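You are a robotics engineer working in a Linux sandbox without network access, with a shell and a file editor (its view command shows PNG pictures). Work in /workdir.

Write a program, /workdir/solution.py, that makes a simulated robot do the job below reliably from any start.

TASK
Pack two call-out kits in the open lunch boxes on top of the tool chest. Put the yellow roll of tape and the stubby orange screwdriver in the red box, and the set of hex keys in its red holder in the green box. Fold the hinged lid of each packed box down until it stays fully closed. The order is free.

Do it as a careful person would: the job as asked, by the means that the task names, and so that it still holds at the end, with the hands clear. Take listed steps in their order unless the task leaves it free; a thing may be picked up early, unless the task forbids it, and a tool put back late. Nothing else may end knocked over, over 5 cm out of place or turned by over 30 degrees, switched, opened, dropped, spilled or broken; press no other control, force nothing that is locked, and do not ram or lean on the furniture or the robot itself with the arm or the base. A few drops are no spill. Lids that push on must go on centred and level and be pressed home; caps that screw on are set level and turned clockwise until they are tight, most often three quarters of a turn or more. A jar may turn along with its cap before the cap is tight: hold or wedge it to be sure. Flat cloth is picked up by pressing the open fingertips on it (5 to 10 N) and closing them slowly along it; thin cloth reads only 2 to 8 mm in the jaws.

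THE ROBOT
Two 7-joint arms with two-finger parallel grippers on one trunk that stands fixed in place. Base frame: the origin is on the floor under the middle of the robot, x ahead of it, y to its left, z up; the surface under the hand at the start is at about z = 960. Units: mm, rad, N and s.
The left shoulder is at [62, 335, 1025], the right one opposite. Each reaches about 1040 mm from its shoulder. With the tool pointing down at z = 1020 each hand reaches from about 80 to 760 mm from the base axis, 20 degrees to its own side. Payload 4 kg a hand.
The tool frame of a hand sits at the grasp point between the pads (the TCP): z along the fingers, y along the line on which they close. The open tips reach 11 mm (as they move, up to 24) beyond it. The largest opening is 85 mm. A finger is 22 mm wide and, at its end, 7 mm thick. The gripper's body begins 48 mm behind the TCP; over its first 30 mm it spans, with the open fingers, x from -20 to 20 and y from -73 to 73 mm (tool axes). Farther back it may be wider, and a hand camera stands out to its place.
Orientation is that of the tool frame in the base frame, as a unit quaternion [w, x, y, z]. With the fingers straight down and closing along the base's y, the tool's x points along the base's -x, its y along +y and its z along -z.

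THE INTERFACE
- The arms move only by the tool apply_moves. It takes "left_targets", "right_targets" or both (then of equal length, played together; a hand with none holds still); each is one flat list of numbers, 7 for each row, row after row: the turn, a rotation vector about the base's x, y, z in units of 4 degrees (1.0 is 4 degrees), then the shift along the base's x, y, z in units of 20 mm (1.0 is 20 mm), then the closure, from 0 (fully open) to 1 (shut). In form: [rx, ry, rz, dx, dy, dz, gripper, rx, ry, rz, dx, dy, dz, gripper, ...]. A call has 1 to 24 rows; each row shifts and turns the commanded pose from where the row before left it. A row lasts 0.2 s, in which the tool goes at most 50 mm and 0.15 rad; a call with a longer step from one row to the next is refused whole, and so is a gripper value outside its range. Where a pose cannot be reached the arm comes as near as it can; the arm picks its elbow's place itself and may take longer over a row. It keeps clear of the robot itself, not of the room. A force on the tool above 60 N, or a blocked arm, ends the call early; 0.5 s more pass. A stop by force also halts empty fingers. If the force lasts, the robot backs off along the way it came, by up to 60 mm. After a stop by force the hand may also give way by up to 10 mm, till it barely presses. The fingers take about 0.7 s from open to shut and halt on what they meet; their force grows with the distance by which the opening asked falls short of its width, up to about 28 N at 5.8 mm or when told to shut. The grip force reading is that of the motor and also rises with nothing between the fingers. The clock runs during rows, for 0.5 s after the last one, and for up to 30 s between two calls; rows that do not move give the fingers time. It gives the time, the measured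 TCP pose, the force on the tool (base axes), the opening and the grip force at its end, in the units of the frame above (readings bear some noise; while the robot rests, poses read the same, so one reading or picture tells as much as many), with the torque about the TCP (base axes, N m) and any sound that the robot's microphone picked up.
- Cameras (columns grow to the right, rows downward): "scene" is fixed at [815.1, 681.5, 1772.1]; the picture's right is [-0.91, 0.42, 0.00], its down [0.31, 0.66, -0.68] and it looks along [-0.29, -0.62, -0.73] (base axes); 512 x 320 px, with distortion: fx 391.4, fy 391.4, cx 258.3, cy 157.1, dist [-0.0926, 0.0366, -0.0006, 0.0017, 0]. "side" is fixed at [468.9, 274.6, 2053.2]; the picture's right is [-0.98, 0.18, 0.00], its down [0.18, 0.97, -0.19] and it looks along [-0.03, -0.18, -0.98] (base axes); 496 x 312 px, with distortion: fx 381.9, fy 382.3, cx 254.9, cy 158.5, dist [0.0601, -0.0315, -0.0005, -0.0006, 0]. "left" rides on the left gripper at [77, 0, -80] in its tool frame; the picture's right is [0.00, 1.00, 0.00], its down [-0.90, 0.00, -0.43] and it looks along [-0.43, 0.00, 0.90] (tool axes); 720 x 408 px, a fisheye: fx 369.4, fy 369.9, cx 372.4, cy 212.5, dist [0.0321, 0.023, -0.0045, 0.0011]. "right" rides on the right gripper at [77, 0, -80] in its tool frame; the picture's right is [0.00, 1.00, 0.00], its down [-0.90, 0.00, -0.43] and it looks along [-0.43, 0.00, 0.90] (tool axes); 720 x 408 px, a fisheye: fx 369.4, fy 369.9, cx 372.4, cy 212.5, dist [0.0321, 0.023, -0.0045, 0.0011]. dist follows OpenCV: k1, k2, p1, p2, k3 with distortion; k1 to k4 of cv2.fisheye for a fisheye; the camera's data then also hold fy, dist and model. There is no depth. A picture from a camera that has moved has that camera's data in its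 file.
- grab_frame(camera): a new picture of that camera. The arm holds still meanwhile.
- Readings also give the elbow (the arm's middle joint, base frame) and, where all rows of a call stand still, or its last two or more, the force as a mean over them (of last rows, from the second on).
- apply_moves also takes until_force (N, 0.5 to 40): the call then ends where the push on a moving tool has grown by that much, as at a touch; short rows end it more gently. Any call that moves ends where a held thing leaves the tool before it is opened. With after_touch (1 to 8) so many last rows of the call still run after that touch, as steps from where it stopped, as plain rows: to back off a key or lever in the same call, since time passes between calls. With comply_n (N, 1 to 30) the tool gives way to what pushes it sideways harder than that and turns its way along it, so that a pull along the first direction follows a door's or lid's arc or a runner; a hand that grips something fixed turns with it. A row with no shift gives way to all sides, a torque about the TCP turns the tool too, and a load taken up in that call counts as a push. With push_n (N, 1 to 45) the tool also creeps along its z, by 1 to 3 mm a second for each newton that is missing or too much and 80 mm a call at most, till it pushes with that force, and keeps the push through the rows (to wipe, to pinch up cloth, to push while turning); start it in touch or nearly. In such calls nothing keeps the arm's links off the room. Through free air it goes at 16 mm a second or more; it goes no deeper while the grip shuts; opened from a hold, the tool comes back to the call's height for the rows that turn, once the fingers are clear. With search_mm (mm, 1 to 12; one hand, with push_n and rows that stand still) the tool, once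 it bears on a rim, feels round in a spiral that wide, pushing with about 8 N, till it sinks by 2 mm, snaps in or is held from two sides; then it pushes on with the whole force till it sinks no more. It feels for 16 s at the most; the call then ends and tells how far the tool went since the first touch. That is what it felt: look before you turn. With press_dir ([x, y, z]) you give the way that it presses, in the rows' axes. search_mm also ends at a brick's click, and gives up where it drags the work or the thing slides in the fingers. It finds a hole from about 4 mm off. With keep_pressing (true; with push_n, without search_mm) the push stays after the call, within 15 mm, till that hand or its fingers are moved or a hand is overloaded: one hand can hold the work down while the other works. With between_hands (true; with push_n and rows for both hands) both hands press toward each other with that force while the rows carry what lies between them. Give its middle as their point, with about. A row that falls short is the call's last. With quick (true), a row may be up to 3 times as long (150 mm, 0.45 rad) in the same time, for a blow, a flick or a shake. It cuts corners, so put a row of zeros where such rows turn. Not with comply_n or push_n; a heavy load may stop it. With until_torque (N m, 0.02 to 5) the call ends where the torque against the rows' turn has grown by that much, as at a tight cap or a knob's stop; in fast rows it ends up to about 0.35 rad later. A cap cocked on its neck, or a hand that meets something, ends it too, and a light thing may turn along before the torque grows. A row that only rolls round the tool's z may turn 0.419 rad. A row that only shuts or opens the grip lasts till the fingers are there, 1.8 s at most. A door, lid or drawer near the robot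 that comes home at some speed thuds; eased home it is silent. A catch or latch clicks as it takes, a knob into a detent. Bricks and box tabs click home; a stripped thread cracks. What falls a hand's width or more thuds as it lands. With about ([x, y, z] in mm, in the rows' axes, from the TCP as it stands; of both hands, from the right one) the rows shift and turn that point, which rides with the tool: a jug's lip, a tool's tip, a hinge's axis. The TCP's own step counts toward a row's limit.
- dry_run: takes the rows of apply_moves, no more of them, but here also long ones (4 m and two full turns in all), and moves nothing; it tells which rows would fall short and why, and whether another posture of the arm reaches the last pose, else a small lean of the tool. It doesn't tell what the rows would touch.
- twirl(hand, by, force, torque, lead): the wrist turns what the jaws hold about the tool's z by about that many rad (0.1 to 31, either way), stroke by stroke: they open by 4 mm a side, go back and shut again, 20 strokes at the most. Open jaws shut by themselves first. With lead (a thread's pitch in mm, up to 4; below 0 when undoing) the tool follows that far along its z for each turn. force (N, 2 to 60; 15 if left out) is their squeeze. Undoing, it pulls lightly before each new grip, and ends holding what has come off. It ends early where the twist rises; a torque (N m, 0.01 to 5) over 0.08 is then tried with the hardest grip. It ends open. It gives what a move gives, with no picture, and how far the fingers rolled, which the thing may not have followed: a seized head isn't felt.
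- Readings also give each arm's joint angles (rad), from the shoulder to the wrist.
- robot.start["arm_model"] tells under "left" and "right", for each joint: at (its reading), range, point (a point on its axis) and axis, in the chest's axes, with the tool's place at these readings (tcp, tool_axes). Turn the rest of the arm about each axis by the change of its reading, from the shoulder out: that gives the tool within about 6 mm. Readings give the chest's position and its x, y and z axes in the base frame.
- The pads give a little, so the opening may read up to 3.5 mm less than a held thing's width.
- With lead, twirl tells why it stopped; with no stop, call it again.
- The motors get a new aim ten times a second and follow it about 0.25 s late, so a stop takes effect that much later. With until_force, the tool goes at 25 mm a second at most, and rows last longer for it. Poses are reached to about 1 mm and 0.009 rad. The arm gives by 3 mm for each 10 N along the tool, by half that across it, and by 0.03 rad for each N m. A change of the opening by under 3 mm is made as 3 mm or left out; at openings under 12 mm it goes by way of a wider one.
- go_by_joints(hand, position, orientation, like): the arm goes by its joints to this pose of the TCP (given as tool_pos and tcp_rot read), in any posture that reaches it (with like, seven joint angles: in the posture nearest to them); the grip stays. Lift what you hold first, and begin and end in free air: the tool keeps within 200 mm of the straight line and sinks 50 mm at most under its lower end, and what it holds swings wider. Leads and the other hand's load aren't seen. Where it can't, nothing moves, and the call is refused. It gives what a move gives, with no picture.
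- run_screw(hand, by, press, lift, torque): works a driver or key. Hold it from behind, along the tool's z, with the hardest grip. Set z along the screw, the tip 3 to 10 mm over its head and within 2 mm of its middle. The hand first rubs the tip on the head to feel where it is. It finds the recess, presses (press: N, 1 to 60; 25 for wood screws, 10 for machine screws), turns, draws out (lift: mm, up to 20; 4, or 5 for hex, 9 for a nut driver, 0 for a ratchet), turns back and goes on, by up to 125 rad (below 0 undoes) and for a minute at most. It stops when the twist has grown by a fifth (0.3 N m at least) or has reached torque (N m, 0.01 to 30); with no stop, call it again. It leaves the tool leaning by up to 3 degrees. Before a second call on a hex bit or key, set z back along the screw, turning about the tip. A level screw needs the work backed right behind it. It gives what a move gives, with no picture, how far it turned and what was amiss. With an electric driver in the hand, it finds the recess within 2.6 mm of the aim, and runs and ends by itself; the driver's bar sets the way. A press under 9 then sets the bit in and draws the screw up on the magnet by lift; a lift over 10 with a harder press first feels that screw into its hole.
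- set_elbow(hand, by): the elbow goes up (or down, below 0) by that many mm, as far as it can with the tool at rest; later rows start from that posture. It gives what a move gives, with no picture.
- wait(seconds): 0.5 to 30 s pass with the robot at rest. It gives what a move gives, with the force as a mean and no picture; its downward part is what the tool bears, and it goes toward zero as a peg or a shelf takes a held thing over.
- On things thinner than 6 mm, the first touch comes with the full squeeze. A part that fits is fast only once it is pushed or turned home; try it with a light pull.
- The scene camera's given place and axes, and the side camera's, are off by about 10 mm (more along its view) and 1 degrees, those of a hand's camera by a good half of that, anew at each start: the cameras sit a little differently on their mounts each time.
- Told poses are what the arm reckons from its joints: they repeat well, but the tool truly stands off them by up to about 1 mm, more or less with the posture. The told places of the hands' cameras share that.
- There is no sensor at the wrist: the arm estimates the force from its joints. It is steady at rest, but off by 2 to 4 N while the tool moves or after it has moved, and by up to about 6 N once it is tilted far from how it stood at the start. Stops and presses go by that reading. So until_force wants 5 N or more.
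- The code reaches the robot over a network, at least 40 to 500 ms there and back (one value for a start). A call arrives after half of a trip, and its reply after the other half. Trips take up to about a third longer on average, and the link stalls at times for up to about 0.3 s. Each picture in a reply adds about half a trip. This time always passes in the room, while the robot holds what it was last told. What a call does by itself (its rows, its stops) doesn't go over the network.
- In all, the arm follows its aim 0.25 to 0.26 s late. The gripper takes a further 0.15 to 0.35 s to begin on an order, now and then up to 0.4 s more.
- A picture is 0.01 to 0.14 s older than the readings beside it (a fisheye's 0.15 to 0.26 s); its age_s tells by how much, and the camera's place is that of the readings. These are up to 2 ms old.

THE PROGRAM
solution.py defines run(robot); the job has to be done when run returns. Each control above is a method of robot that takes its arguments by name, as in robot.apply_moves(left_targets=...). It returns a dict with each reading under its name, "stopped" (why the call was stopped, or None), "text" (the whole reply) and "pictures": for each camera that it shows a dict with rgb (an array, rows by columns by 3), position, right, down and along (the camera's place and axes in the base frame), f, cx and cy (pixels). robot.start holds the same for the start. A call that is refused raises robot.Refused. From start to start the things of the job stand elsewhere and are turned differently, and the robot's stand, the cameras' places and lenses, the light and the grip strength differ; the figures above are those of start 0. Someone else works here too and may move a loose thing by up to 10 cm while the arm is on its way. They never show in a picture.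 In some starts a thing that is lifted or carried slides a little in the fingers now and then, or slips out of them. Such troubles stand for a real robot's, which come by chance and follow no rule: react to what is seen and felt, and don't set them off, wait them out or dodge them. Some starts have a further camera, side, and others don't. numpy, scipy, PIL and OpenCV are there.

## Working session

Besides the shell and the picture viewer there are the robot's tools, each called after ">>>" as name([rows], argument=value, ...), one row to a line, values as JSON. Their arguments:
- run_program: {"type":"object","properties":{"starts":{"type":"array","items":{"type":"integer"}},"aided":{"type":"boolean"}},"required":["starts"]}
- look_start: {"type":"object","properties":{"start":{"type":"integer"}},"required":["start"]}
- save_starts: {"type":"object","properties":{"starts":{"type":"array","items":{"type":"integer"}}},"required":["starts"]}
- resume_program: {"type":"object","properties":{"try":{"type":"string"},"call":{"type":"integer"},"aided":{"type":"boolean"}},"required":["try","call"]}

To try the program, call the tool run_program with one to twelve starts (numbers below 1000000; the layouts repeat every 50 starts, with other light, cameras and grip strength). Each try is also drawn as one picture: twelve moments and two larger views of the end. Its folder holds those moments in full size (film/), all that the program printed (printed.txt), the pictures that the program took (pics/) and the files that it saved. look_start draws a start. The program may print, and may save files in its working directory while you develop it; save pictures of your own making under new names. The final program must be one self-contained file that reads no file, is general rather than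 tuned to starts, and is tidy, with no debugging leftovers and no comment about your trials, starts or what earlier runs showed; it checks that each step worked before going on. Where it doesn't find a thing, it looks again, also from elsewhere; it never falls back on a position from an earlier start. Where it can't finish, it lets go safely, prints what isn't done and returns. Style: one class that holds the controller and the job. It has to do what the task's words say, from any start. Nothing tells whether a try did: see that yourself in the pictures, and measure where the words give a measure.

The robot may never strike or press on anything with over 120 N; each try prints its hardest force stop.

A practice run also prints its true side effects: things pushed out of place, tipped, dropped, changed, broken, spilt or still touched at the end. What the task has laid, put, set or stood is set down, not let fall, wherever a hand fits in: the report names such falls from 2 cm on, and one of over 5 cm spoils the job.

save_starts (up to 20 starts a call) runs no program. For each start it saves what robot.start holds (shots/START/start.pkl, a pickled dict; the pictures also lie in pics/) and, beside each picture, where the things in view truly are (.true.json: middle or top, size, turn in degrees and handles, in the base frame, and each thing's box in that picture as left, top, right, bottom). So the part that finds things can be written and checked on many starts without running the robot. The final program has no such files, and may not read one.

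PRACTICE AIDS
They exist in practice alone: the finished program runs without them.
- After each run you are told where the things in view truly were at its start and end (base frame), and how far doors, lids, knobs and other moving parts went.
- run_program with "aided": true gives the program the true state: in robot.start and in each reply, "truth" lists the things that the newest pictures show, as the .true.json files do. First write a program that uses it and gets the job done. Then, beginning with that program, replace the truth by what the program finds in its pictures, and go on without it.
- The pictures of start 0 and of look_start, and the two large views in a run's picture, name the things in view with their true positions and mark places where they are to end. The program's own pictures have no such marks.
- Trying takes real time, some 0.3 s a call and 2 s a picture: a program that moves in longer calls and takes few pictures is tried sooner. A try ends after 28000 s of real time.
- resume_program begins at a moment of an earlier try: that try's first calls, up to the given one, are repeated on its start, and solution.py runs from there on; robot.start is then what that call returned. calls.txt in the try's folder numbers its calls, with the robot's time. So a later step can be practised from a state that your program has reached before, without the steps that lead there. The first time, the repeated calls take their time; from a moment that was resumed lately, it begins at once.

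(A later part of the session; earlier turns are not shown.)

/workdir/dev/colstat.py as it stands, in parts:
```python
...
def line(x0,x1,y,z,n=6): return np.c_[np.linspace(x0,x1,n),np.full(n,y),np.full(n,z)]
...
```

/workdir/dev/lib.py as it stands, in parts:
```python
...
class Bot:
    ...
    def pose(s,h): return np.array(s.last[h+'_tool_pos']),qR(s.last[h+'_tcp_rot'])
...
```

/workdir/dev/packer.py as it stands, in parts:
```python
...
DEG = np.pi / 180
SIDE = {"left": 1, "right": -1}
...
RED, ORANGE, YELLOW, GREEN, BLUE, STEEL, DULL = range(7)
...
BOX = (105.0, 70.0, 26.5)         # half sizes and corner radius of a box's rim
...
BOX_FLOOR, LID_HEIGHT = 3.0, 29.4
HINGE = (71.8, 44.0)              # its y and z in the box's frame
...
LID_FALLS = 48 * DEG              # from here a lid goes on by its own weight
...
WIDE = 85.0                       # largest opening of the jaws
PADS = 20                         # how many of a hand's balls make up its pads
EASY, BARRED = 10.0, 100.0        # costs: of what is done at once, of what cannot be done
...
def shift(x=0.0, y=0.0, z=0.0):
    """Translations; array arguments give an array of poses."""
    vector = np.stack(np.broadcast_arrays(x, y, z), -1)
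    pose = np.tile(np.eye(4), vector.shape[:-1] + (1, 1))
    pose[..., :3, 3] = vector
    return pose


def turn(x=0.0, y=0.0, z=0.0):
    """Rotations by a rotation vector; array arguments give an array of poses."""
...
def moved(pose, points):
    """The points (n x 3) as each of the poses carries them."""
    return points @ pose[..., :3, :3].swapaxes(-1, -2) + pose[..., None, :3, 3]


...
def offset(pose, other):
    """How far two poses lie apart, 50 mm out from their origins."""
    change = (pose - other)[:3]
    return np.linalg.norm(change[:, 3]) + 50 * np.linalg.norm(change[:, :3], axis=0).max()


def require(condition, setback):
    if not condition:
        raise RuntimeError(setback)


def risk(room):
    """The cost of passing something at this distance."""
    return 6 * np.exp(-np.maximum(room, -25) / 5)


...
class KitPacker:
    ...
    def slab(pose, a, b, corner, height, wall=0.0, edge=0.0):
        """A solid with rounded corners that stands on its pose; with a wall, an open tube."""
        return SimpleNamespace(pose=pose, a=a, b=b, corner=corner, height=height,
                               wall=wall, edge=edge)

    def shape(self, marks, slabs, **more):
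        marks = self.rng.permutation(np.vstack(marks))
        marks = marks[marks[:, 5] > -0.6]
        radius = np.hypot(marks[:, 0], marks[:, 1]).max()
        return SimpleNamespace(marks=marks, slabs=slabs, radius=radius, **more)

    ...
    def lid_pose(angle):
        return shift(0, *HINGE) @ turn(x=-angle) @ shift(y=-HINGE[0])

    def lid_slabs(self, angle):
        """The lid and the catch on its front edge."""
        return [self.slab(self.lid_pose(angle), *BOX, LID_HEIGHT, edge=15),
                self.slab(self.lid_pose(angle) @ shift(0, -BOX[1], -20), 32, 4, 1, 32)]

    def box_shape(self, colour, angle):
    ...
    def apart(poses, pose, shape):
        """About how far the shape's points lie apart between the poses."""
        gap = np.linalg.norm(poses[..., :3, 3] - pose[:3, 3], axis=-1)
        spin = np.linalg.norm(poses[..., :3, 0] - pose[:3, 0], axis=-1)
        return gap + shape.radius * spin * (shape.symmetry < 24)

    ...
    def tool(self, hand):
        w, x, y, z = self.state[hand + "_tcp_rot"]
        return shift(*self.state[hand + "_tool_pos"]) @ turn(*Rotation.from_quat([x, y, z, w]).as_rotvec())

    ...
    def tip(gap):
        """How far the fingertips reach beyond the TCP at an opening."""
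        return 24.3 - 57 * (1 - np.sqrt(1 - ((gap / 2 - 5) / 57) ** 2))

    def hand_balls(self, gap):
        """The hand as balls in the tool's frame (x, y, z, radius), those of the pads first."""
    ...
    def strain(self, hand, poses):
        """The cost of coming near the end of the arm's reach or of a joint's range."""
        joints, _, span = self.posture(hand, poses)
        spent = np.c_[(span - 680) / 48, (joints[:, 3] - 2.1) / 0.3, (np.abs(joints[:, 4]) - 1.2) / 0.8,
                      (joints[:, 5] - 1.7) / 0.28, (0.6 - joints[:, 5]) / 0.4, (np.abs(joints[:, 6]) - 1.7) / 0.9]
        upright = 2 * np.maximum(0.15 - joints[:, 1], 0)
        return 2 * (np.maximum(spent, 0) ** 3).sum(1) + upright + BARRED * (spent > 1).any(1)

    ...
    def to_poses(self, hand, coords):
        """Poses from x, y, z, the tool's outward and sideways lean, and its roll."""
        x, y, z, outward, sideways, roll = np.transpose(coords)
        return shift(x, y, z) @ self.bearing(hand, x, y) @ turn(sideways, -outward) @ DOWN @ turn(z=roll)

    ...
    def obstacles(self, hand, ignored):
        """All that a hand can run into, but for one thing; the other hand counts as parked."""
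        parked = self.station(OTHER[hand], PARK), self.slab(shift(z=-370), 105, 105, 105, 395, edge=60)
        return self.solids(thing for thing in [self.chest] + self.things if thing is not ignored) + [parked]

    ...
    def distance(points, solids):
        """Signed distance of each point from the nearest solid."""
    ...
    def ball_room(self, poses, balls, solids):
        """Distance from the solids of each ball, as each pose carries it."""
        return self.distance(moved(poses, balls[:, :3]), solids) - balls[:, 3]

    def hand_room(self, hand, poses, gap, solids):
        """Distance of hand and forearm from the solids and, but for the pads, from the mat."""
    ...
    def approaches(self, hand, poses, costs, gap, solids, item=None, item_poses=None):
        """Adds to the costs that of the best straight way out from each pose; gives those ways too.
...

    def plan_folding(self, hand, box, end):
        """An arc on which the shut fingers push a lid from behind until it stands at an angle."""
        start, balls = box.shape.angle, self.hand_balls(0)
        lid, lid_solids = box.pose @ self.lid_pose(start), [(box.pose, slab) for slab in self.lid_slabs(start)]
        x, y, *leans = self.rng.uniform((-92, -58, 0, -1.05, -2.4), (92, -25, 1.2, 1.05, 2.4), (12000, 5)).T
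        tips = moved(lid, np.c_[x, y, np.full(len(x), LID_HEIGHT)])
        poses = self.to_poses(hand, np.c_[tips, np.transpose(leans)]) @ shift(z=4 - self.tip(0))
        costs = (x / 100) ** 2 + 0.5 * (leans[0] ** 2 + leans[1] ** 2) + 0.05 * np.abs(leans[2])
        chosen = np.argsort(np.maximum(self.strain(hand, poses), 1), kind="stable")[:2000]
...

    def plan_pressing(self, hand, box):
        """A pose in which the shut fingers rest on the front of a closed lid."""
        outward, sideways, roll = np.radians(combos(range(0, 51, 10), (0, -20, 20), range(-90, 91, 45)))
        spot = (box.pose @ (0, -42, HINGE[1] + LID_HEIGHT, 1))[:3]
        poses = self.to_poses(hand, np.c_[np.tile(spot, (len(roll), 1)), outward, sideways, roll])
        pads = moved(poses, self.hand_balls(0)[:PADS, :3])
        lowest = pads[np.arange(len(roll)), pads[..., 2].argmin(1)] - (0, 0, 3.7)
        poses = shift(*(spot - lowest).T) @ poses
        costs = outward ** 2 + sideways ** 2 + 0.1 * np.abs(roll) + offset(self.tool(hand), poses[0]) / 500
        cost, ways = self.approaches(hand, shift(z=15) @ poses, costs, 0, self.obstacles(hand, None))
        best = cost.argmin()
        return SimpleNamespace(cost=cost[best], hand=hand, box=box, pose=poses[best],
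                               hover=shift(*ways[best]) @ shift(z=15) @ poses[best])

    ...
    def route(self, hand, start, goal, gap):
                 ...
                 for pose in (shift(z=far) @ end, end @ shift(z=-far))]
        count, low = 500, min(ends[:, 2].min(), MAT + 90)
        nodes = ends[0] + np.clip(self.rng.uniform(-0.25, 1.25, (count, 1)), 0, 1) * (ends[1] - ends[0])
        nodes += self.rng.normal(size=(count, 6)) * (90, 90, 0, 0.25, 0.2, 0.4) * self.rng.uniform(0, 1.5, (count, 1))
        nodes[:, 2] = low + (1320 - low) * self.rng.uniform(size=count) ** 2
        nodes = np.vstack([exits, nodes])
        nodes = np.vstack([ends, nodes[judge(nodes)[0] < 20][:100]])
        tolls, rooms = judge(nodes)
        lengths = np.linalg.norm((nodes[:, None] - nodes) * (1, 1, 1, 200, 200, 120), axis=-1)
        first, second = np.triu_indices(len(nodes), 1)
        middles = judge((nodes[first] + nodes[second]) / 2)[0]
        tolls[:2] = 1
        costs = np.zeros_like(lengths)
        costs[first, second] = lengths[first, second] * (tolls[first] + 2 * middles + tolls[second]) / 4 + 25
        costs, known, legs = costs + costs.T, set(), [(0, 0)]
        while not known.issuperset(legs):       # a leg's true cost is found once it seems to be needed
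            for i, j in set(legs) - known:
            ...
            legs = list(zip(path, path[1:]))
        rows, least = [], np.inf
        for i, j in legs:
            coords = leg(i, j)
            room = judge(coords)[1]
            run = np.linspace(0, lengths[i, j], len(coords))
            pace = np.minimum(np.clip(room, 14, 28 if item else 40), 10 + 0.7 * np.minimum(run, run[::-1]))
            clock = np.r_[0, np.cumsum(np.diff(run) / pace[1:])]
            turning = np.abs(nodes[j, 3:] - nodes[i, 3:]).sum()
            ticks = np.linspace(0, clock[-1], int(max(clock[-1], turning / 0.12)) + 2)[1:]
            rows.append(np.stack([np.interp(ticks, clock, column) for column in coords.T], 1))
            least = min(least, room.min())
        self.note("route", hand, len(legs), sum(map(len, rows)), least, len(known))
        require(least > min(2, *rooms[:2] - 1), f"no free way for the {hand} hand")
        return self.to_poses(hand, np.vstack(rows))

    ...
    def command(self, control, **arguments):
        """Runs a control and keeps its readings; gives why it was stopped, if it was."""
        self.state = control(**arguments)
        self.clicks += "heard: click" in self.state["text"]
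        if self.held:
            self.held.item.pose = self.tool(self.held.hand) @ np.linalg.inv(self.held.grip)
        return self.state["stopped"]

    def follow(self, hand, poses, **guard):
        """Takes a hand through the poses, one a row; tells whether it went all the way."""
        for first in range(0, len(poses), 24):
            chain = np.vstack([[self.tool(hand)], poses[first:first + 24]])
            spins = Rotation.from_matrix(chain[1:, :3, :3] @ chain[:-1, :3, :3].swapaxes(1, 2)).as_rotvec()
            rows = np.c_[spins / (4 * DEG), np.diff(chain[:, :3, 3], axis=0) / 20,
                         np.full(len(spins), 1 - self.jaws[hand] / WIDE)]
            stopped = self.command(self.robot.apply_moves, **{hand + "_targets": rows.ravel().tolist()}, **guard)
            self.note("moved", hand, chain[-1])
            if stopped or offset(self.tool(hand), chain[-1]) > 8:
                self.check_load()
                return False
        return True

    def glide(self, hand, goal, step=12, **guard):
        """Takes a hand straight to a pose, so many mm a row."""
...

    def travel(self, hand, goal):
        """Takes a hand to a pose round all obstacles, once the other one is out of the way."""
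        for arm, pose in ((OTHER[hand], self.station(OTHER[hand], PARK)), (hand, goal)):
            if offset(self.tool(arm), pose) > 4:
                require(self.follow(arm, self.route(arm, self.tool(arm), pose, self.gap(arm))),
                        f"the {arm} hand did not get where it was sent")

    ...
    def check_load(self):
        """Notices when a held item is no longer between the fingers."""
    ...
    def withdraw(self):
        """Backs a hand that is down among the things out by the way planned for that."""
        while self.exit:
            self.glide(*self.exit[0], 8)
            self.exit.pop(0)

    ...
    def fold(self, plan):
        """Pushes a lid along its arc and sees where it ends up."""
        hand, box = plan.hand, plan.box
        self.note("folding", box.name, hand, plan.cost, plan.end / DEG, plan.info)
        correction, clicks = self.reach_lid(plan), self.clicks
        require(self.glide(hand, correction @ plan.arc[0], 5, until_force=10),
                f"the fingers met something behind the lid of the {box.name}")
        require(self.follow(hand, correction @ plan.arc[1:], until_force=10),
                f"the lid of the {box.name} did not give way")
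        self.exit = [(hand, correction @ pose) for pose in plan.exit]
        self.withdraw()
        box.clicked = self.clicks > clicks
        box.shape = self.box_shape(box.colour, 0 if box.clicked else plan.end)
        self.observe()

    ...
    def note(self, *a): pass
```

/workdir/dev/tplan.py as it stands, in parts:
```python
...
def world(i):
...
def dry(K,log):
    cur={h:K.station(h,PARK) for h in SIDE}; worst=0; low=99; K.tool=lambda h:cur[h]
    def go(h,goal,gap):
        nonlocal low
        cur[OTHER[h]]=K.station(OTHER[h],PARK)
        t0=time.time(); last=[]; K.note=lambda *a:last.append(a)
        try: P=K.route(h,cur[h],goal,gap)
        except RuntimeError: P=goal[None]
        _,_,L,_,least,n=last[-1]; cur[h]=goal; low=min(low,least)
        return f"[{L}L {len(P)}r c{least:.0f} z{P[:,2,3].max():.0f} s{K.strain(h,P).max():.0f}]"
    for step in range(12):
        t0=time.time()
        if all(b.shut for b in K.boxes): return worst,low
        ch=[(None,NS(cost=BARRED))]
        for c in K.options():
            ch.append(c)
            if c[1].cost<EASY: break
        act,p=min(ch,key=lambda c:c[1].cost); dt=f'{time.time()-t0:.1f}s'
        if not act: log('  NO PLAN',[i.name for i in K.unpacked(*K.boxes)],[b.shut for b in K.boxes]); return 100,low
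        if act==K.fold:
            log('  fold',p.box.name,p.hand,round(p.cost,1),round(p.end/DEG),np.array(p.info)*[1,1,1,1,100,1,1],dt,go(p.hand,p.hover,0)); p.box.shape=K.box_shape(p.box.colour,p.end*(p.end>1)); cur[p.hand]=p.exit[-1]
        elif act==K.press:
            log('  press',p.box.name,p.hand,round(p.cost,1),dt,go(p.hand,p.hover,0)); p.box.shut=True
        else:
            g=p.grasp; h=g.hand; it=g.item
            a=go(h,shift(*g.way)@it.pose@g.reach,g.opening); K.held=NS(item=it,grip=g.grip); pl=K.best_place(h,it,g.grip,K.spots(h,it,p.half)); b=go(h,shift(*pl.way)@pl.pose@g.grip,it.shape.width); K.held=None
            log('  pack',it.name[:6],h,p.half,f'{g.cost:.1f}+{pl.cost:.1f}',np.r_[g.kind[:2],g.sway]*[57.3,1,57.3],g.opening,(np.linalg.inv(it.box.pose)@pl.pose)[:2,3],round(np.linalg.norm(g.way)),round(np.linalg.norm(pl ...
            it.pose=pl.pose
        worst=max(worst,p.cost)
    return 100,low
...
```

```bash
cd /workdir/dev; python3 - <<'EOF'
s=open('packer.py').read()
def rep(a,b,n=1):
    global s
    assert s.count(a)>=1,a
    s=s.replace(a,b)
def block(a,b,new):
    global s
    i=s.index(a); j=s.index(b,i); s=s[:i]+new+s[j:]
block("    def plan_folding(self","    def plan_pressing(self",'''    def lid_touches(self, hand, box, trials, others):
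        """Judges ways to lay the shut fingers against the back of a lid.

        A trial is x and y on the lid, and the tool's outward lean, sideways lean and roll.
        Gives costs, the poses at the touch, those just clear of it, and the points that touch.
        """
        angle, balls = box.shape.angle, self.hand_balls(0)
        lid, solids = box.pose @ self.lid_pose(angle), [(box.pose, slab) for slab in self.lid_slabs(angle)]
        tips = moved(lid, np.c_[trials[:, :2], np.full(len(trials), LID_HEIGHT)])
        poses = self.to_poses(hand, np.c_[tips, trials[:, 2:]]) @ shift(z=4 - self.tip(0))
        near, far = np.zeros(len(poses)), np.full(len(poses), 64.0)
        for _ in range(7):      # back off until the hand just touches
            middle = (near + far) / 2
            clear = self.ball_room(shift(*np.outer(lid[:3, 2], middle)) @ poses, balls, solids).min(1) > 0
            near, far = np.where(clear, near, middle), np.where(clear, middle, far)
        poses = shift(*np.outer(lid[:3, 2], far)) @ poses
        room = self.ball_room(poses, balls, solids)
        contact = moved(poses, balls[:, :3])[np.arange(len(poses)), room.argmin(1)]
        normal = self.distance(contact[:, None] + np.eye(3) / 2, solids) - self.distance(contact[:, None] - np.eye(3) / 2, solids)
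        opening = np.cross(contact - (box.pose @ (0, *HINGE, 1))[:3], box.pose[:3, 0])
        square = (normal * opening).sum(1) / np.linalg.norm(opening, axis=1)
        overlap = -self.ball_room(poses, balls[:PADS], [(lid, self.slab(shift(z=-500), *BOX, 1000))]).min(1)
        clear = shift(*12 * normal.T) @ poses
        costs = (trials ** 2 @ (1e-4, 0, 0.5, 0.5, 0.03) + 6 * (1 - square) ** 2 + BARRED * (square < 0.35)
                 + risk(overlap - 8) + 0.3 * risk(room[:, PADS:].min(1)) + risk(room[:, FINGERS:].min(1) - 4)
                 + self.strain(hand, clear) + risk(self.hand_room(hand, clear, 0, others) - 10))
        return costs, poses, clear, contact

    def plan_folding(self, hand, box, end):
        """An arc on which the shut fingers push a lid from behind until it stands at an angle."""
        others = self.obstacles(hand, box) + [(box.pose, box.shape.slabs[0])]
        low, high = np.array([(-100, -58, 0, -1.1, -2.5), (100, -15, 1.35, 1.1, 2.5)])
        trials = self.rng.uniform(low, high, (2500, 5))
        for spread in (0.1, 0.05):
            best = trials[np.argsort(self.lid_touches(hand, box, trials, others)[0])[:40]]
            trials = np.tile(best, (25, 1)) + spread * (high - low) * self.rng.normal(size=(1000, 5))
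            trials = np.vstack([best, trials.clip(low, high)])
        costs, poses, clear, contacts = self.lid_touches(hand, box, trials, others)
        angles = np.linspace(box.shape.angle, end, 11)
        swings = [box.pose @ self.lid_pose(angle) @ np.linalg.inv(box.pose @ self.lid_pose(angles[0])) for angle in angles]
        lids = [[(box.pose, slab) for slab in self.lid_slabs(angle)] for angle in angles]
        body, best = self.hand_balls(0)[FINGERS:], SimpleNamespace(cost=BARRED)
        for rank, i in enumerate(np.argsort(costs)[:120]):
            if costs[i] >= best.cost or rank > 20 and best.cost < EASY:
                break
            arc = shift(*(moved(np.array(swings), contacts[i:i + 1])[:, 0] - contacts[i]).T) @ poses[i]
            room = min(self.hand_room(hand, arc, 0, others).min(),
                       *(self.ball_room(arc[:k + 1], body, lid).min() for k, lid in enumerate(lids)))
            (entering,), (way_in,) = self.approaches(hand, clear[i:i + 1], 0, 0, others + lids[0])
            (leaving,), (way_out,) = self.approaches(hand, arc[-4:-3], 0, 0, others + lids[-1])
            cost = costs[i] + risk(room) + BARRED * (room < 1) + self.strain(hand, arc).max() + entering + leaving
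            if cost < best.cost:
                best = SimpleNamespace(cost=cost, hand=hand, box=box, end=end, hover=shift(*way_in) @ clear[i],
                                       clear=clear[i], arc=arc, exit=[arc[-4], shift(*way_out) @ arc[-4]],
                                       info=(*trials[i] * (1, 1, 57.3, 57.3, 57.3), costs[i], entering, leaving, room))
        return best

''')
rep("PADS = 20                         # how many of a hand's balls make up its pads","PADS, FINGERS = 20, 32            # how many of a hand's balls make up its pads, and its fingers")
rep('''        require(self.glide(hand, correction @ plan.arc[0], 5, until_force=10),''','''        require(self.glide(hand, correction @ plan.clear, 5, until_force=10),''')
rep('''        require(self.follow(hand, correction @ plan.arc[1:], until_force=10),''','''        require(self.follow(hand, correction @ plan.arc, until_force=15),''')
open('packer.py','w').write(s)
s=open('tplan.py').read()
rep("np.array(p.info)*[1,1,1,1,100,1,1]","np.array(p.info)")
open('tplan.py','w').write(s)
EOF
cat > t5.py <<'EOF'
from tplan import *
for a in sys.argv[1:]:
    i,b=map(int,a.split(','))
    K=world(i); K.boxes[1-b].shape=K.box_shape(RED,0)
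    for it in K.items: it.pose=None
    for h in SIDE:
      for rep in range(2):
        t0=time.time(); p=K.plan_folding(h,K.boxes[b],LID_FALLS); print(a,h,round(p.cost,1),np.array(getattr(p,'info',0)),round(time.time()-t0,1))
EOF
export OMP_NUM_THREADS=1; python3 t5.py 21,1 22,1 31,0 > /tmp/p0 & python3 t5.py 10,1 1,0 1,1; wait; cat /tmp/p0
```

```text
10,1 left 3.2 [-91.4 -49.2  55.8 -34.9 -73.8   2.4   0.7   0.   42.4] 0.4
10,1 left 3.2 [-93.1 -34.2  57.3 -38.5 -69.8   2.4   0.6   0.1  42.3] 0.3
10,1 right 5.3 [ 40.8 -58.   35.    5.9  -4.1   3.8   0.9   0.   11.8] 0.4
10,1 right 5.5 [-100.   -48.8   40.8  -63.   -39.5    4.2    0.8    0.3   18.4] 0.3
1,0 left 0.9 [  2.8 -48.3  20.4  28.6  34.8   0.4   0.6   0.   45.1] 0.4
1,0 left 1.0 [ 11.7 -46.8  18.1  31.   31.2   0.4   0.6   0.   46. ] 0.3
1,0 right 4.1 [ -1.8 -39.3  31.6  15.2 -54.7   0.3   0.6   1.4  46.7] 0.4
1,0 right 3.5 [ -3.5 -43.6  32.6  16.4 -60.3   0.3   0.5   1.1  51.9] 0.4
1,1 left 1.5 [  1.4 -42.   23.5  23.3 -39.4   0.3   0.5   0.4  51.7] 0.3
1,1 left 1.3 [ 10.7 -43.9  23.7  19.5 -17.3   0.3   0.6   0.3  49.9] 0.3
1,1 right 0.8 [ -2.8 -45.6   7.3 -17.8   9.5   0.3   0.5   0.   43.6] 0.3
1,1 right 0.9 [ 11.4 -48.4  10.6 -26.9   3.6   0.3   0.5   0.   49. ] 0.3
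21,1 left 5.9 [-100.   -38.8   64.2  -30.1  -74.3    4.2    1.1    0.3   20.8] 0.4
21,1 left 6.1 [-100.   -28.1   65.   -34.1  -73.2    4.3    0.9    0.4   23.8] 0.3
21,1 right 9.5 [ 80.1 -58.   35.8   0.2  24.3   8.1   1.2   0.   17.6] 0.4
21,1 right 9.7 [ 51.2 -58.   37.1   9.8   7.1   7.    1.7   0.   10.4] 0.3
22,1 left 8.5 [-100.   -32.8   67.9  -40.3  -78.6    4.8    1.5    1.3   19. ] 0.3
22,1 left 7.7 [-100.   -28.1   66.4  -39.   -69.5    4.7    1.4    0.9   18.5] 0.3
22,1 right 3.0 [ 89.7 -40.4  41.3  55.7  81.5   2.3   0.7   0.   41.5] 0.3
22,1 right 3.0 [ 92.7 -20.4  32.6  50.1  77.    2.3   0.6   0.   38.2] 0.3
31,0 left 5.4 [ 99.8 -40.   55.   51.9  46.7   3.9   0.8   0.4  23. ] 0.3
31,0 left 5.2 [100.  -43.3  50.2  44.7  54.4   3.9   1.    0.2  21.1] 0.3
31,0 right 2.7 [ 85.1 -49.6  61.   31.6  74.5   1.9   0.7   0.   43.5] 0.3
31,0 right 2.7 [ 87.  -34.4  60.2  32.   87.3   1.9   0.7   0.   42. ] 0.3
```

>>> run_program(starts=[21,7], aided=true)

```text
start 21: the program ran to its end; ended at 16 s after 6 calls; force stops 0; side effects: none; picture: runs/010_start21/film.png
truly, at the start (base frame, mm): insulating tape middle [497.0, 152.0, 969.0], turned 127.0 degrees; lunch box middle [683.0, 239.0, 981.0], turned 20.0 degrees; stubby screwdriver middle [476.0, 2.0, 976.0], turned -14.0 degrees; lunch box lid middle [645.0, 344.0, 1070.0], turned to 105.0 degrees (shut 0.0, open 105.0); hex key set middle [453.0, -147.0, 974.0], turned 145.0 degrees; lunch box middle [714.0, -216.0, 981.0], turned -102.0 degrees; second lunch box lid middle [823.0, -239.0, 1070.0], turned to 105.0 degrees (shut 0.0, open 105.0); top tool chest drawer middle [511.0, 0.0, 872.0], slid to 0.0 (shut 0.0, open 375.0)
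truly, at the end (base frame, mm): insulating tape middle [497.0, 152.0, 969.0], turned 127.0 degrees; lunch box middle [683.0, 239.0, 981.0], turned 20.0 degrees; stubby screwdriver middle [476.0, 2.0, 976.0], turned -14.0 degrees; lunch box lid middle [645.0, 344.0, 1070.0], turned to 105.0 degrees (shut 0.0, open 105.0); hex key set middle [453.0, -147.0, 974.0], turned 145.0 degrees; lunch box middle [714.0, -216.0, 981.0], turned -102.0 degrees; second lunch box lid middle [823.0, -239.0, 1070.0], turned to 105.0 degrees (shut 0.0, open 105.0); wheel socket middle [730.0, 99.0, 980.0], turned -90.0 degrees; top tool chest drawer middle [511.0, 0.0, 872.0], slid to 0.0 (shut 0.0, open 375.0)
truly, parts that move: lunch box lid turns from 0 (shut) to 105 (open) degrees: 105 at the start, 105 to 105 on the way, 105 at the end; second lunch box lid turns from 0 (shut) to 105 (open) degrees: 105 at the start, 105 to 105 on the way, 105 at the end; top tool chest drawer slides from 0 (shut) to 375 (open) mm: 0 at the start, 0 to 0 on the way, 0 at the end
 File "/workdir/dev/packer.py", line 1028, in follow
    stopped = self.command(self.robot.apply_moves, **{hand + "_targets": rows.ravel().tolist()}, **guard)
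  File "/workdir/dev/packer.py", line 1015, in command
    self.state = control(**arguments)
                 ~~~~~~~^^^^^^^^^^^^^
  File "/workdir/dev/wrap.py", line 16, in g
    o=f(**k)
           ~~~~~~~~~~~~^^
Refused: row 3 steps farther than a row can; nothing moved

shut [False, False] t 15.8

start 7: the program ran to its end; ended at 18 s after 6 calls; force stops 0; side effects: none; picture: runs/010_start7/film.png
truly, at the start (base frame, mm): insulating tape middle [480.0, 84.0, 969.0], turned -47.0 degrees; lunch box middle [564.0, 235.0, 981.0], turned 176.0 degrees; stubby screwdriver middle [572.0, -20.0, 976.0], turned -9.0 degrees; lunch box lid middle [555.0, 123.0, 1070.0], turned to 105.0 degrees (shut 0.0, open 105.0); hex key set middle [698.0, -85.0, 974.0], turned 4.0 degrees; lunch box middle [612.0, -253.0, 981.0], turned 12.0 degrees; second lunch box lid middle [589.0, -144.0, 1070.0], turned to 105.0 degrees (shut 0.0, open 105.0)
truly, at the end (base frame, mm): insulating tape middle [480.0, 84.0, 969.0], turned -47.0 degrees; lunch box middle [564.0, 235.0, 981.0], turned 176.0 degrees; stubby screwdriver middle [572.0, -20.0, 976.0], turned -9.0 degrees; lunch box lid middle [555.0, 123.0, 1070.0], turned to 105.0 degrees (shut 0.0, open 105.0); hex key set middle [698.0, -85.0, 974.0], turned 4.0 degrees; lunch box middle [612.0, -253.0, 981.0], turned 12.0 degrees; second lunch box lid middle [589.0, -144.0, 1070.0], turned to 105.0 degrees (shut 0.0, open 105.0); wheel socket middle [780.0, -43.0, 980.0], turned -90.0 degrees; top tool chest drawer middle [561.0, 0.0, 872.0], slid to 0.0 (shut 0.0, open 375.0)
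truly, parts that move: lunch box lid turns from 0 (shut) to 105 (open) degrees: 105 at the start, 105 to 105 on the way, 105 at the end; second lunch box lid turns from 0 (shut) to 105 (open) degrees: 105 at the start, 105 to 105 on the way, 105 at the end; top tool chest drawer slides from 0 (shut) to 375 (open) mm: 0 at the start, 0 to 0 on the way, 0 at the end
 File "/workdir/dev/packer.py", line 1028, in follow
    stopped = self.command(self.robot.apply_moves, **{hand + "_targets": rows.ravel().tolist()}, **guard)
  File "/workdir/dev/packer.py", line 1015, in command
    self.state = control(**arguments)
                 ~~~~~~~^^^^^^^^^^^^^
  File "/workdir/dev/wrap.py", line 16, in g
    o=f(**k)
           ~~~~~~~~~~~~^^
Refused: row 4 steps farther than a row can; nothing moved

shut [False, False] t 16.9
```

```bash
cd /workdir; for d in runs/010*; do echo $d; grep -v "mv \|track\|route" $d/log.txt | cut -c1-200; done
```

```text
runs/010_start21
  6    16s Traceback (most recent call last):
  File "/workdir/dev/wrap.py", line 59, in run
    try: K.run()
         ~~~~~^^
  File "/workdir/dev/packer.py", line 1250, in run
    self.survey(LOOKOUTS, views)
    ~~~~~~~~~~~^^^^^^^^^^^^^^^^^
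  File "/workdir/dev/wrap.py", line 53, in survey
    s.newtruth=[]; super().survey(*a,**k); s.note('observed')
                   ~~~~~~~~~~~~~~^^^^^^^^
  File "/workdir/dev/packer.py", line 1081, in survey
    self.travel(hand, self.station(hand, spot))
    ~~~~~~~~~~~^^^^^^^^^^^^^^^^^^^^^^^^^^^^^^^^
  File "/workdir/dev/packer.py", line 1050, in travel
            ~~~~~~~~~~~^^^^^^^^^^^^^^^^^^^^^^^^^^^^^^^^^^^^^^^^^^^^^^^^^^^^^^^^^^^
  File "/workdir/dev/packer.py", line 1028, in follow
    stopped = self.command(self.robot.apply_moves, **{hand + "_targets": rows.ravel().tolist()}, **guard)
  File "/workdir/dev/packer.py", line 1015, in command
    self.state = control(**arguments)
                 ~~~~~~~^^^^^^^^^^^^^
  File "/workdir/dev/wrap.py", line 16, in g
    o=f(**k)
           ~~~~~~~~~~~~^^
Refused: row 3 steps farther than a row can; nothing moved

  6    16s END shut [False, False] pics 1 real 15.47
runs/010_start7
  6    17s Traceback (most recent call last):
  File "/workdir/dev/wrap.py", line 59, in run
    try: K.run()
         ~~~~~^^
  File "/workdir/dev/packer.py", line 1250, in run
    self.survey(LOOKOUTS, views)
    ~~~~~~~~~~~^^^^^^^^^^^^^^^^^
  File "/workdir/dev/wrap.py", line 53, in survey
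    s.newtruth=[]; super().survey(*a,**k); s.note('observed')
                   ~~~~~~~~~~~~~~^^^^^^^^
  File "/workdir/dev/packer.py", line 1081, in survey
    self.travel(hand, self.station(hand, spot))
    ~~~~~~~~~~~^^^^^^^^^^^^^^^^^^^^^^^^^^^^^^^^
  File "/workdir/dev/packer.py", line 1050, in travel
            ~~~~~~~~~~~^^^^^^^^^^^^^^^^^^^^^^^^^^^^^^^^^^^^^^^^^^^^^^^^^^^^^^^^^^^
  File "/workdir/dev/packer.py", line 1028, in follow
    stopped = self.command(self.robot.apply_moves, **{hand + "_targets": rows.ravel().tolist()}, **guard)
  File "/workdir/dev/packer.py", line 1015, in command
    self.state = control(**arguments)
                 ~~~~~~~^^^^^^^^^^^^^
  File "/workdir/dev/wrap.py", line 16, in g
    o=f(**k)
           ~~~~~~~~~~~~^^
Refused: row 4 steps farther than a row can; nothing moved

  6    17s END shut [False, False] pics 1 real 18.36
```

```bash
cd /workdir/dev; python3 - <<'EOF'
import re
s=open('packer.py').read()
def rep(a,b,n=1):
    global s
    assert s.count(a)>=1,a
    s=s.replace(a,b)
def block(a,b,new):
    global s
    i=s.index(a); j=s.index(b,i); s=s[:i]+new+s[j:]
block("    def follow(self","    def travel(self",'''    def follow(self, hand, waypoints, step=42, **guard):
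        """Takes a hand straight from pose to pose, so many mm a row; tells whether it got there."""
        poses = np.vstack([line(start, goal, step) for start, goal in zip([self.tool(hand), *waypoints], waypoints)])
        for first in range(0, len(poses), 24):
            chain = np.vstack([[self.tool(hand)], poses[first:first + 24]])
            spins = Rotation.from_matrix(chain[1:, :3, :3] @ chain[:-1, :3, :3].swapaxes(1, 2)).as_rotvec()
            rows = np.c_[spins / (4 * DEG), np.diff(chain[:, :3, 3], axis=0) / 20,
                         np.full(len(spins), 1 - self.jaws[hand] / WIDE)]
            stopped = self.command(self.robot.apply_moves, **{hand + "_targets": rows.ravel().tolist()}, **guard)
            self.note("moved", hand, chain[-1])
            if stopped or offset(self.tool(hand), chain[-1]) > 8:
                self.check_load()
                return False
        return True

''')
rep('''def require(''','''def line(start, goal, step):
    """Poses on the straight way to a goal, at most a step (or a turn of like size) apart."""
    spin = Rotation.from_matrix(goal[:3, :3] @ start[:3, :3].T).as_rotvec()
    way = goal[:3, 3] - start[:3, 3]
    count = int(max(np.linalg.norm(way), 330 * np.linalg.norm(spin)) / step) + 1
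    shares = np.arange(1, count + 1) / count
    poses = turn(*np.outer(spin, shares)) @ start
    poses[:, :3, 3] = start[:3, 3] + np.outer(shares, way)
    return poses


def require(''')
rep('''            turning = np.abs(nodes[j, 3:] - nodes[i, 3:]).sum()
            ticks = np.linspace(0, clock[-1], int(max(clock[-1], turning / 0.12)) + 2)[1:]
''','''            ticks = np.linspace(0, clock[-1], int(clock[-1]) + 2)[1:]
''')
rep("(1, 1, 1, 200, 200, 120)","(1, 1, 1, 270, 270, 270)")
rep("self.glide(*self.exit[0], 8)\n            self.exit.pop(0)","hand, pose = self.exit[0]\n            self.follow(hand, [pose], 10)\n            self.exit.pop(0)")
s=re.sub(r"self\.glide\(hand, (.*?), ([0-9.]+), until_force",r"self.follow(hand, [\1], \2, until_force",s)
assert 'glide' not in s
open('packer.py','w').write(s)
EOF
grep -n "until_force" packer.py; wc -l packer.py
```

```text
1146:            require(self.follow(hand, [shift(*share * grasp.way) @ item.pose @ grasp.reach], 4, until_force=8),
1176:        if self.follow(hand, [shift(*10 * place.way / place.way[2]) @ goal], 4, until_force=8):
1177:            self.follow(hand, [shift(z=-6) @ goal], 1.5, until_force=7)
1203:        require(self.follow(hand, [correction @ plan.clear], 5, until_force=10),
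1205:        require(self.follow(hand, correction @ plan.arc, until_force=15),
1218:        if self.follow(hand, [shift(z=15) @ goal], 5, until_force=10):
1219:            self.follow(hand, [shift(z=-14) @ goal], 1.5, until_force=10 if box.clicked else 25)
1265 packer.py
```

>>> run_program(starts=[21,7], aided=true)

```text
start 21: the program ran to its end; ended at 518 s after 268 calls; force stops 0; side effects: none; picture: runs/011_start21/film.png
truly, at the start (base frame, mm): insulating tape middle [497.0, 152.0, 969.0], turned 127.0 degrees; lunch box middle [683.0, 239.0, 981.0], turned 20.0 degrees; stubby screwdriver middle [476.0, 2.0, 976.0], turned -14.0 degrees; lunch box lid middle [645.0, 344.0, 1070.0], turned to 105.0 degrees (shut 0.0, open 105.0); hex key set middle [453.0, -147.0, 974.0], turned 145.0 degrees; lunch box middle [714.0, -216.0, 981.0], turned -102.0 degrees; second lunch box lid middle [823.0, -239.0, 1070.0], turned to 105.0 degrees (shut 0.0, open 105.0); top tool chest drawer middle [511.0, 0.0, 872.0], slid to 0.0 (shut 0.0, open 375.0)
truly, at the end (base frame, mm): insulating tape middle [727.0, 245.0, 973.0], turned 102.0 degrees; lunch box middle [683.0, 239.0, 981.0], turned 20.0 degrees; stubby screwdriver middle [637.0, 233.0, 980.0], turned 156.0 degrees; lunch box lid middle [684.0, 236.0, 1027.0], turned to -0.0 degrees (shut 0.0, open 105.0); hex key set middle [713.0, -227.0, 978.0], turned -132.0 degrees; lunch box middle [714.0, -216.0, 981.0], turned -102.0 degrees; second lunch box lid middle [711.0, -216.0, 1027.0], turned to -0.0 degrees (shut 0.0, open 105.0)
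truly, parts that move: lunch box lid turns from 0 (shut) to 105 (open) degrees: 105 at the start, -0 to 105 on the way, -0 at the end; second lunch box lid turns from 0 (shut) to 105 (open) degrees: 105 at the start, -0 to 105 on the way, -0 at the end; top tool chest drawer slides from 0 (shut) to 375 (open) mm: 0 at the start, 0 to 0 on the way, 0 at the end; second tool chest drawer slides from 0 (shut) to 375 (open) mm: 0 at the start, 0 to 0 on the way, 0 at the end; third tool chest drawer slides from 0 (shut) to 375 (open) mm: 0 at the start, 0 to 0 on the way, 0 at the end; fourth tool chest drawer slides from 0 (shut) to 375 (open) mm: 0 at the start, 0 to 0 on the way, 0 at the end; top second relay cabinet drawer slides from 0 (shut) to 125 (open) mm: 0 at the start, 0 to 0 on the way, 0 at the end; second second relay cabinet drawer slides from 0 (shut) to 125 (open) mm: 0 at the start, 0 to 0 on the way, 0 at the end
shut [np.True_, np.True_] t 518.2

start 7: the program ran to its end; ended at 925 s after 432 calls; force stops 0; side effects: none; picture: runs/011_start7/film.png
truly, at the start (base frame, mm): insulating tape middle [480.0, 84.0, 969.0], turned -47.0 degrees; lunch box middle [564.0, 235.0, 981.0], turned 176.0 degrees; stubby screwdriver middle [572.0, -20.0, 976.0], turned -9.0 degrees; lunch box lid middle [555.0, 123.0, 1070.0], turned to 105.0 degrees (shut 0.0, open 105.0); hex key set middle [698.0, -85.0, 974.0], turned 4.0 degrees; lunch box middle [612.0, -253.0, 981.0], turned 12.0 degrees; second lunch box lid middle [589.0, -144.0, 1070.0], turned to 105.0 degrees (shut 0.0, open 105.0)
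truly, at the end (base frame, mm): insulating tape middle [608.0, 225.0, 973.0], turned -142.0 degrees; lunch box middle [564.0, 235.0, 981.0], turned 176.0 degrees; stubby screwdriver middle [515.0, 244.0, 978.0], turned -144.0 degrees; lunch box lid middle [564.0, 237.0, 1027.0], turned to -0.0 degrees (shut 0.0, open 105.0); hex key set middle [698.0, -85.0, 974.0], turned 4.0 degrees; lunch box middle [612.0, -253.0, 981.0], turned 12.0 degrees; second lunch box lid middle [589.0, -144.0, 1070.0], turned to 105.0 degrees (shut 0.0, open 105.0)
truly, parts that move: lunch box lid turns from 0 (shut) to 105 (open) degrees: 105 at the start, -0 to 105 on the way, -0 at the end; second lunch box lid turns from 0 (shut) to 105 (open) degrees: 105 at the start, 85.7 to 105 on the way, 105 at the end; top tool chest drawer slides from 0 (shut) to 375 (open) mm: 0 at the start, 0 to 0 on the way, 0 at the end; second tool chest drawer slides from 0 (shut) to 375 (open) mm: 0 at the start, 0 to 0 on the way, 0 at the end; third tool chest drawer slides from 0 (shut) to 375 (open) mm: 0 at the start, 0 to 0 on the way, 0 at the end; fourth tool chest drawer slides from 0 (shut) to 375 (open) mm: 0 at the start, 0 to 0 on the way, 0 at the end
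Trying again: things are not where they were round the screwdriver.
shut [np.True_, False] t 924.7
```

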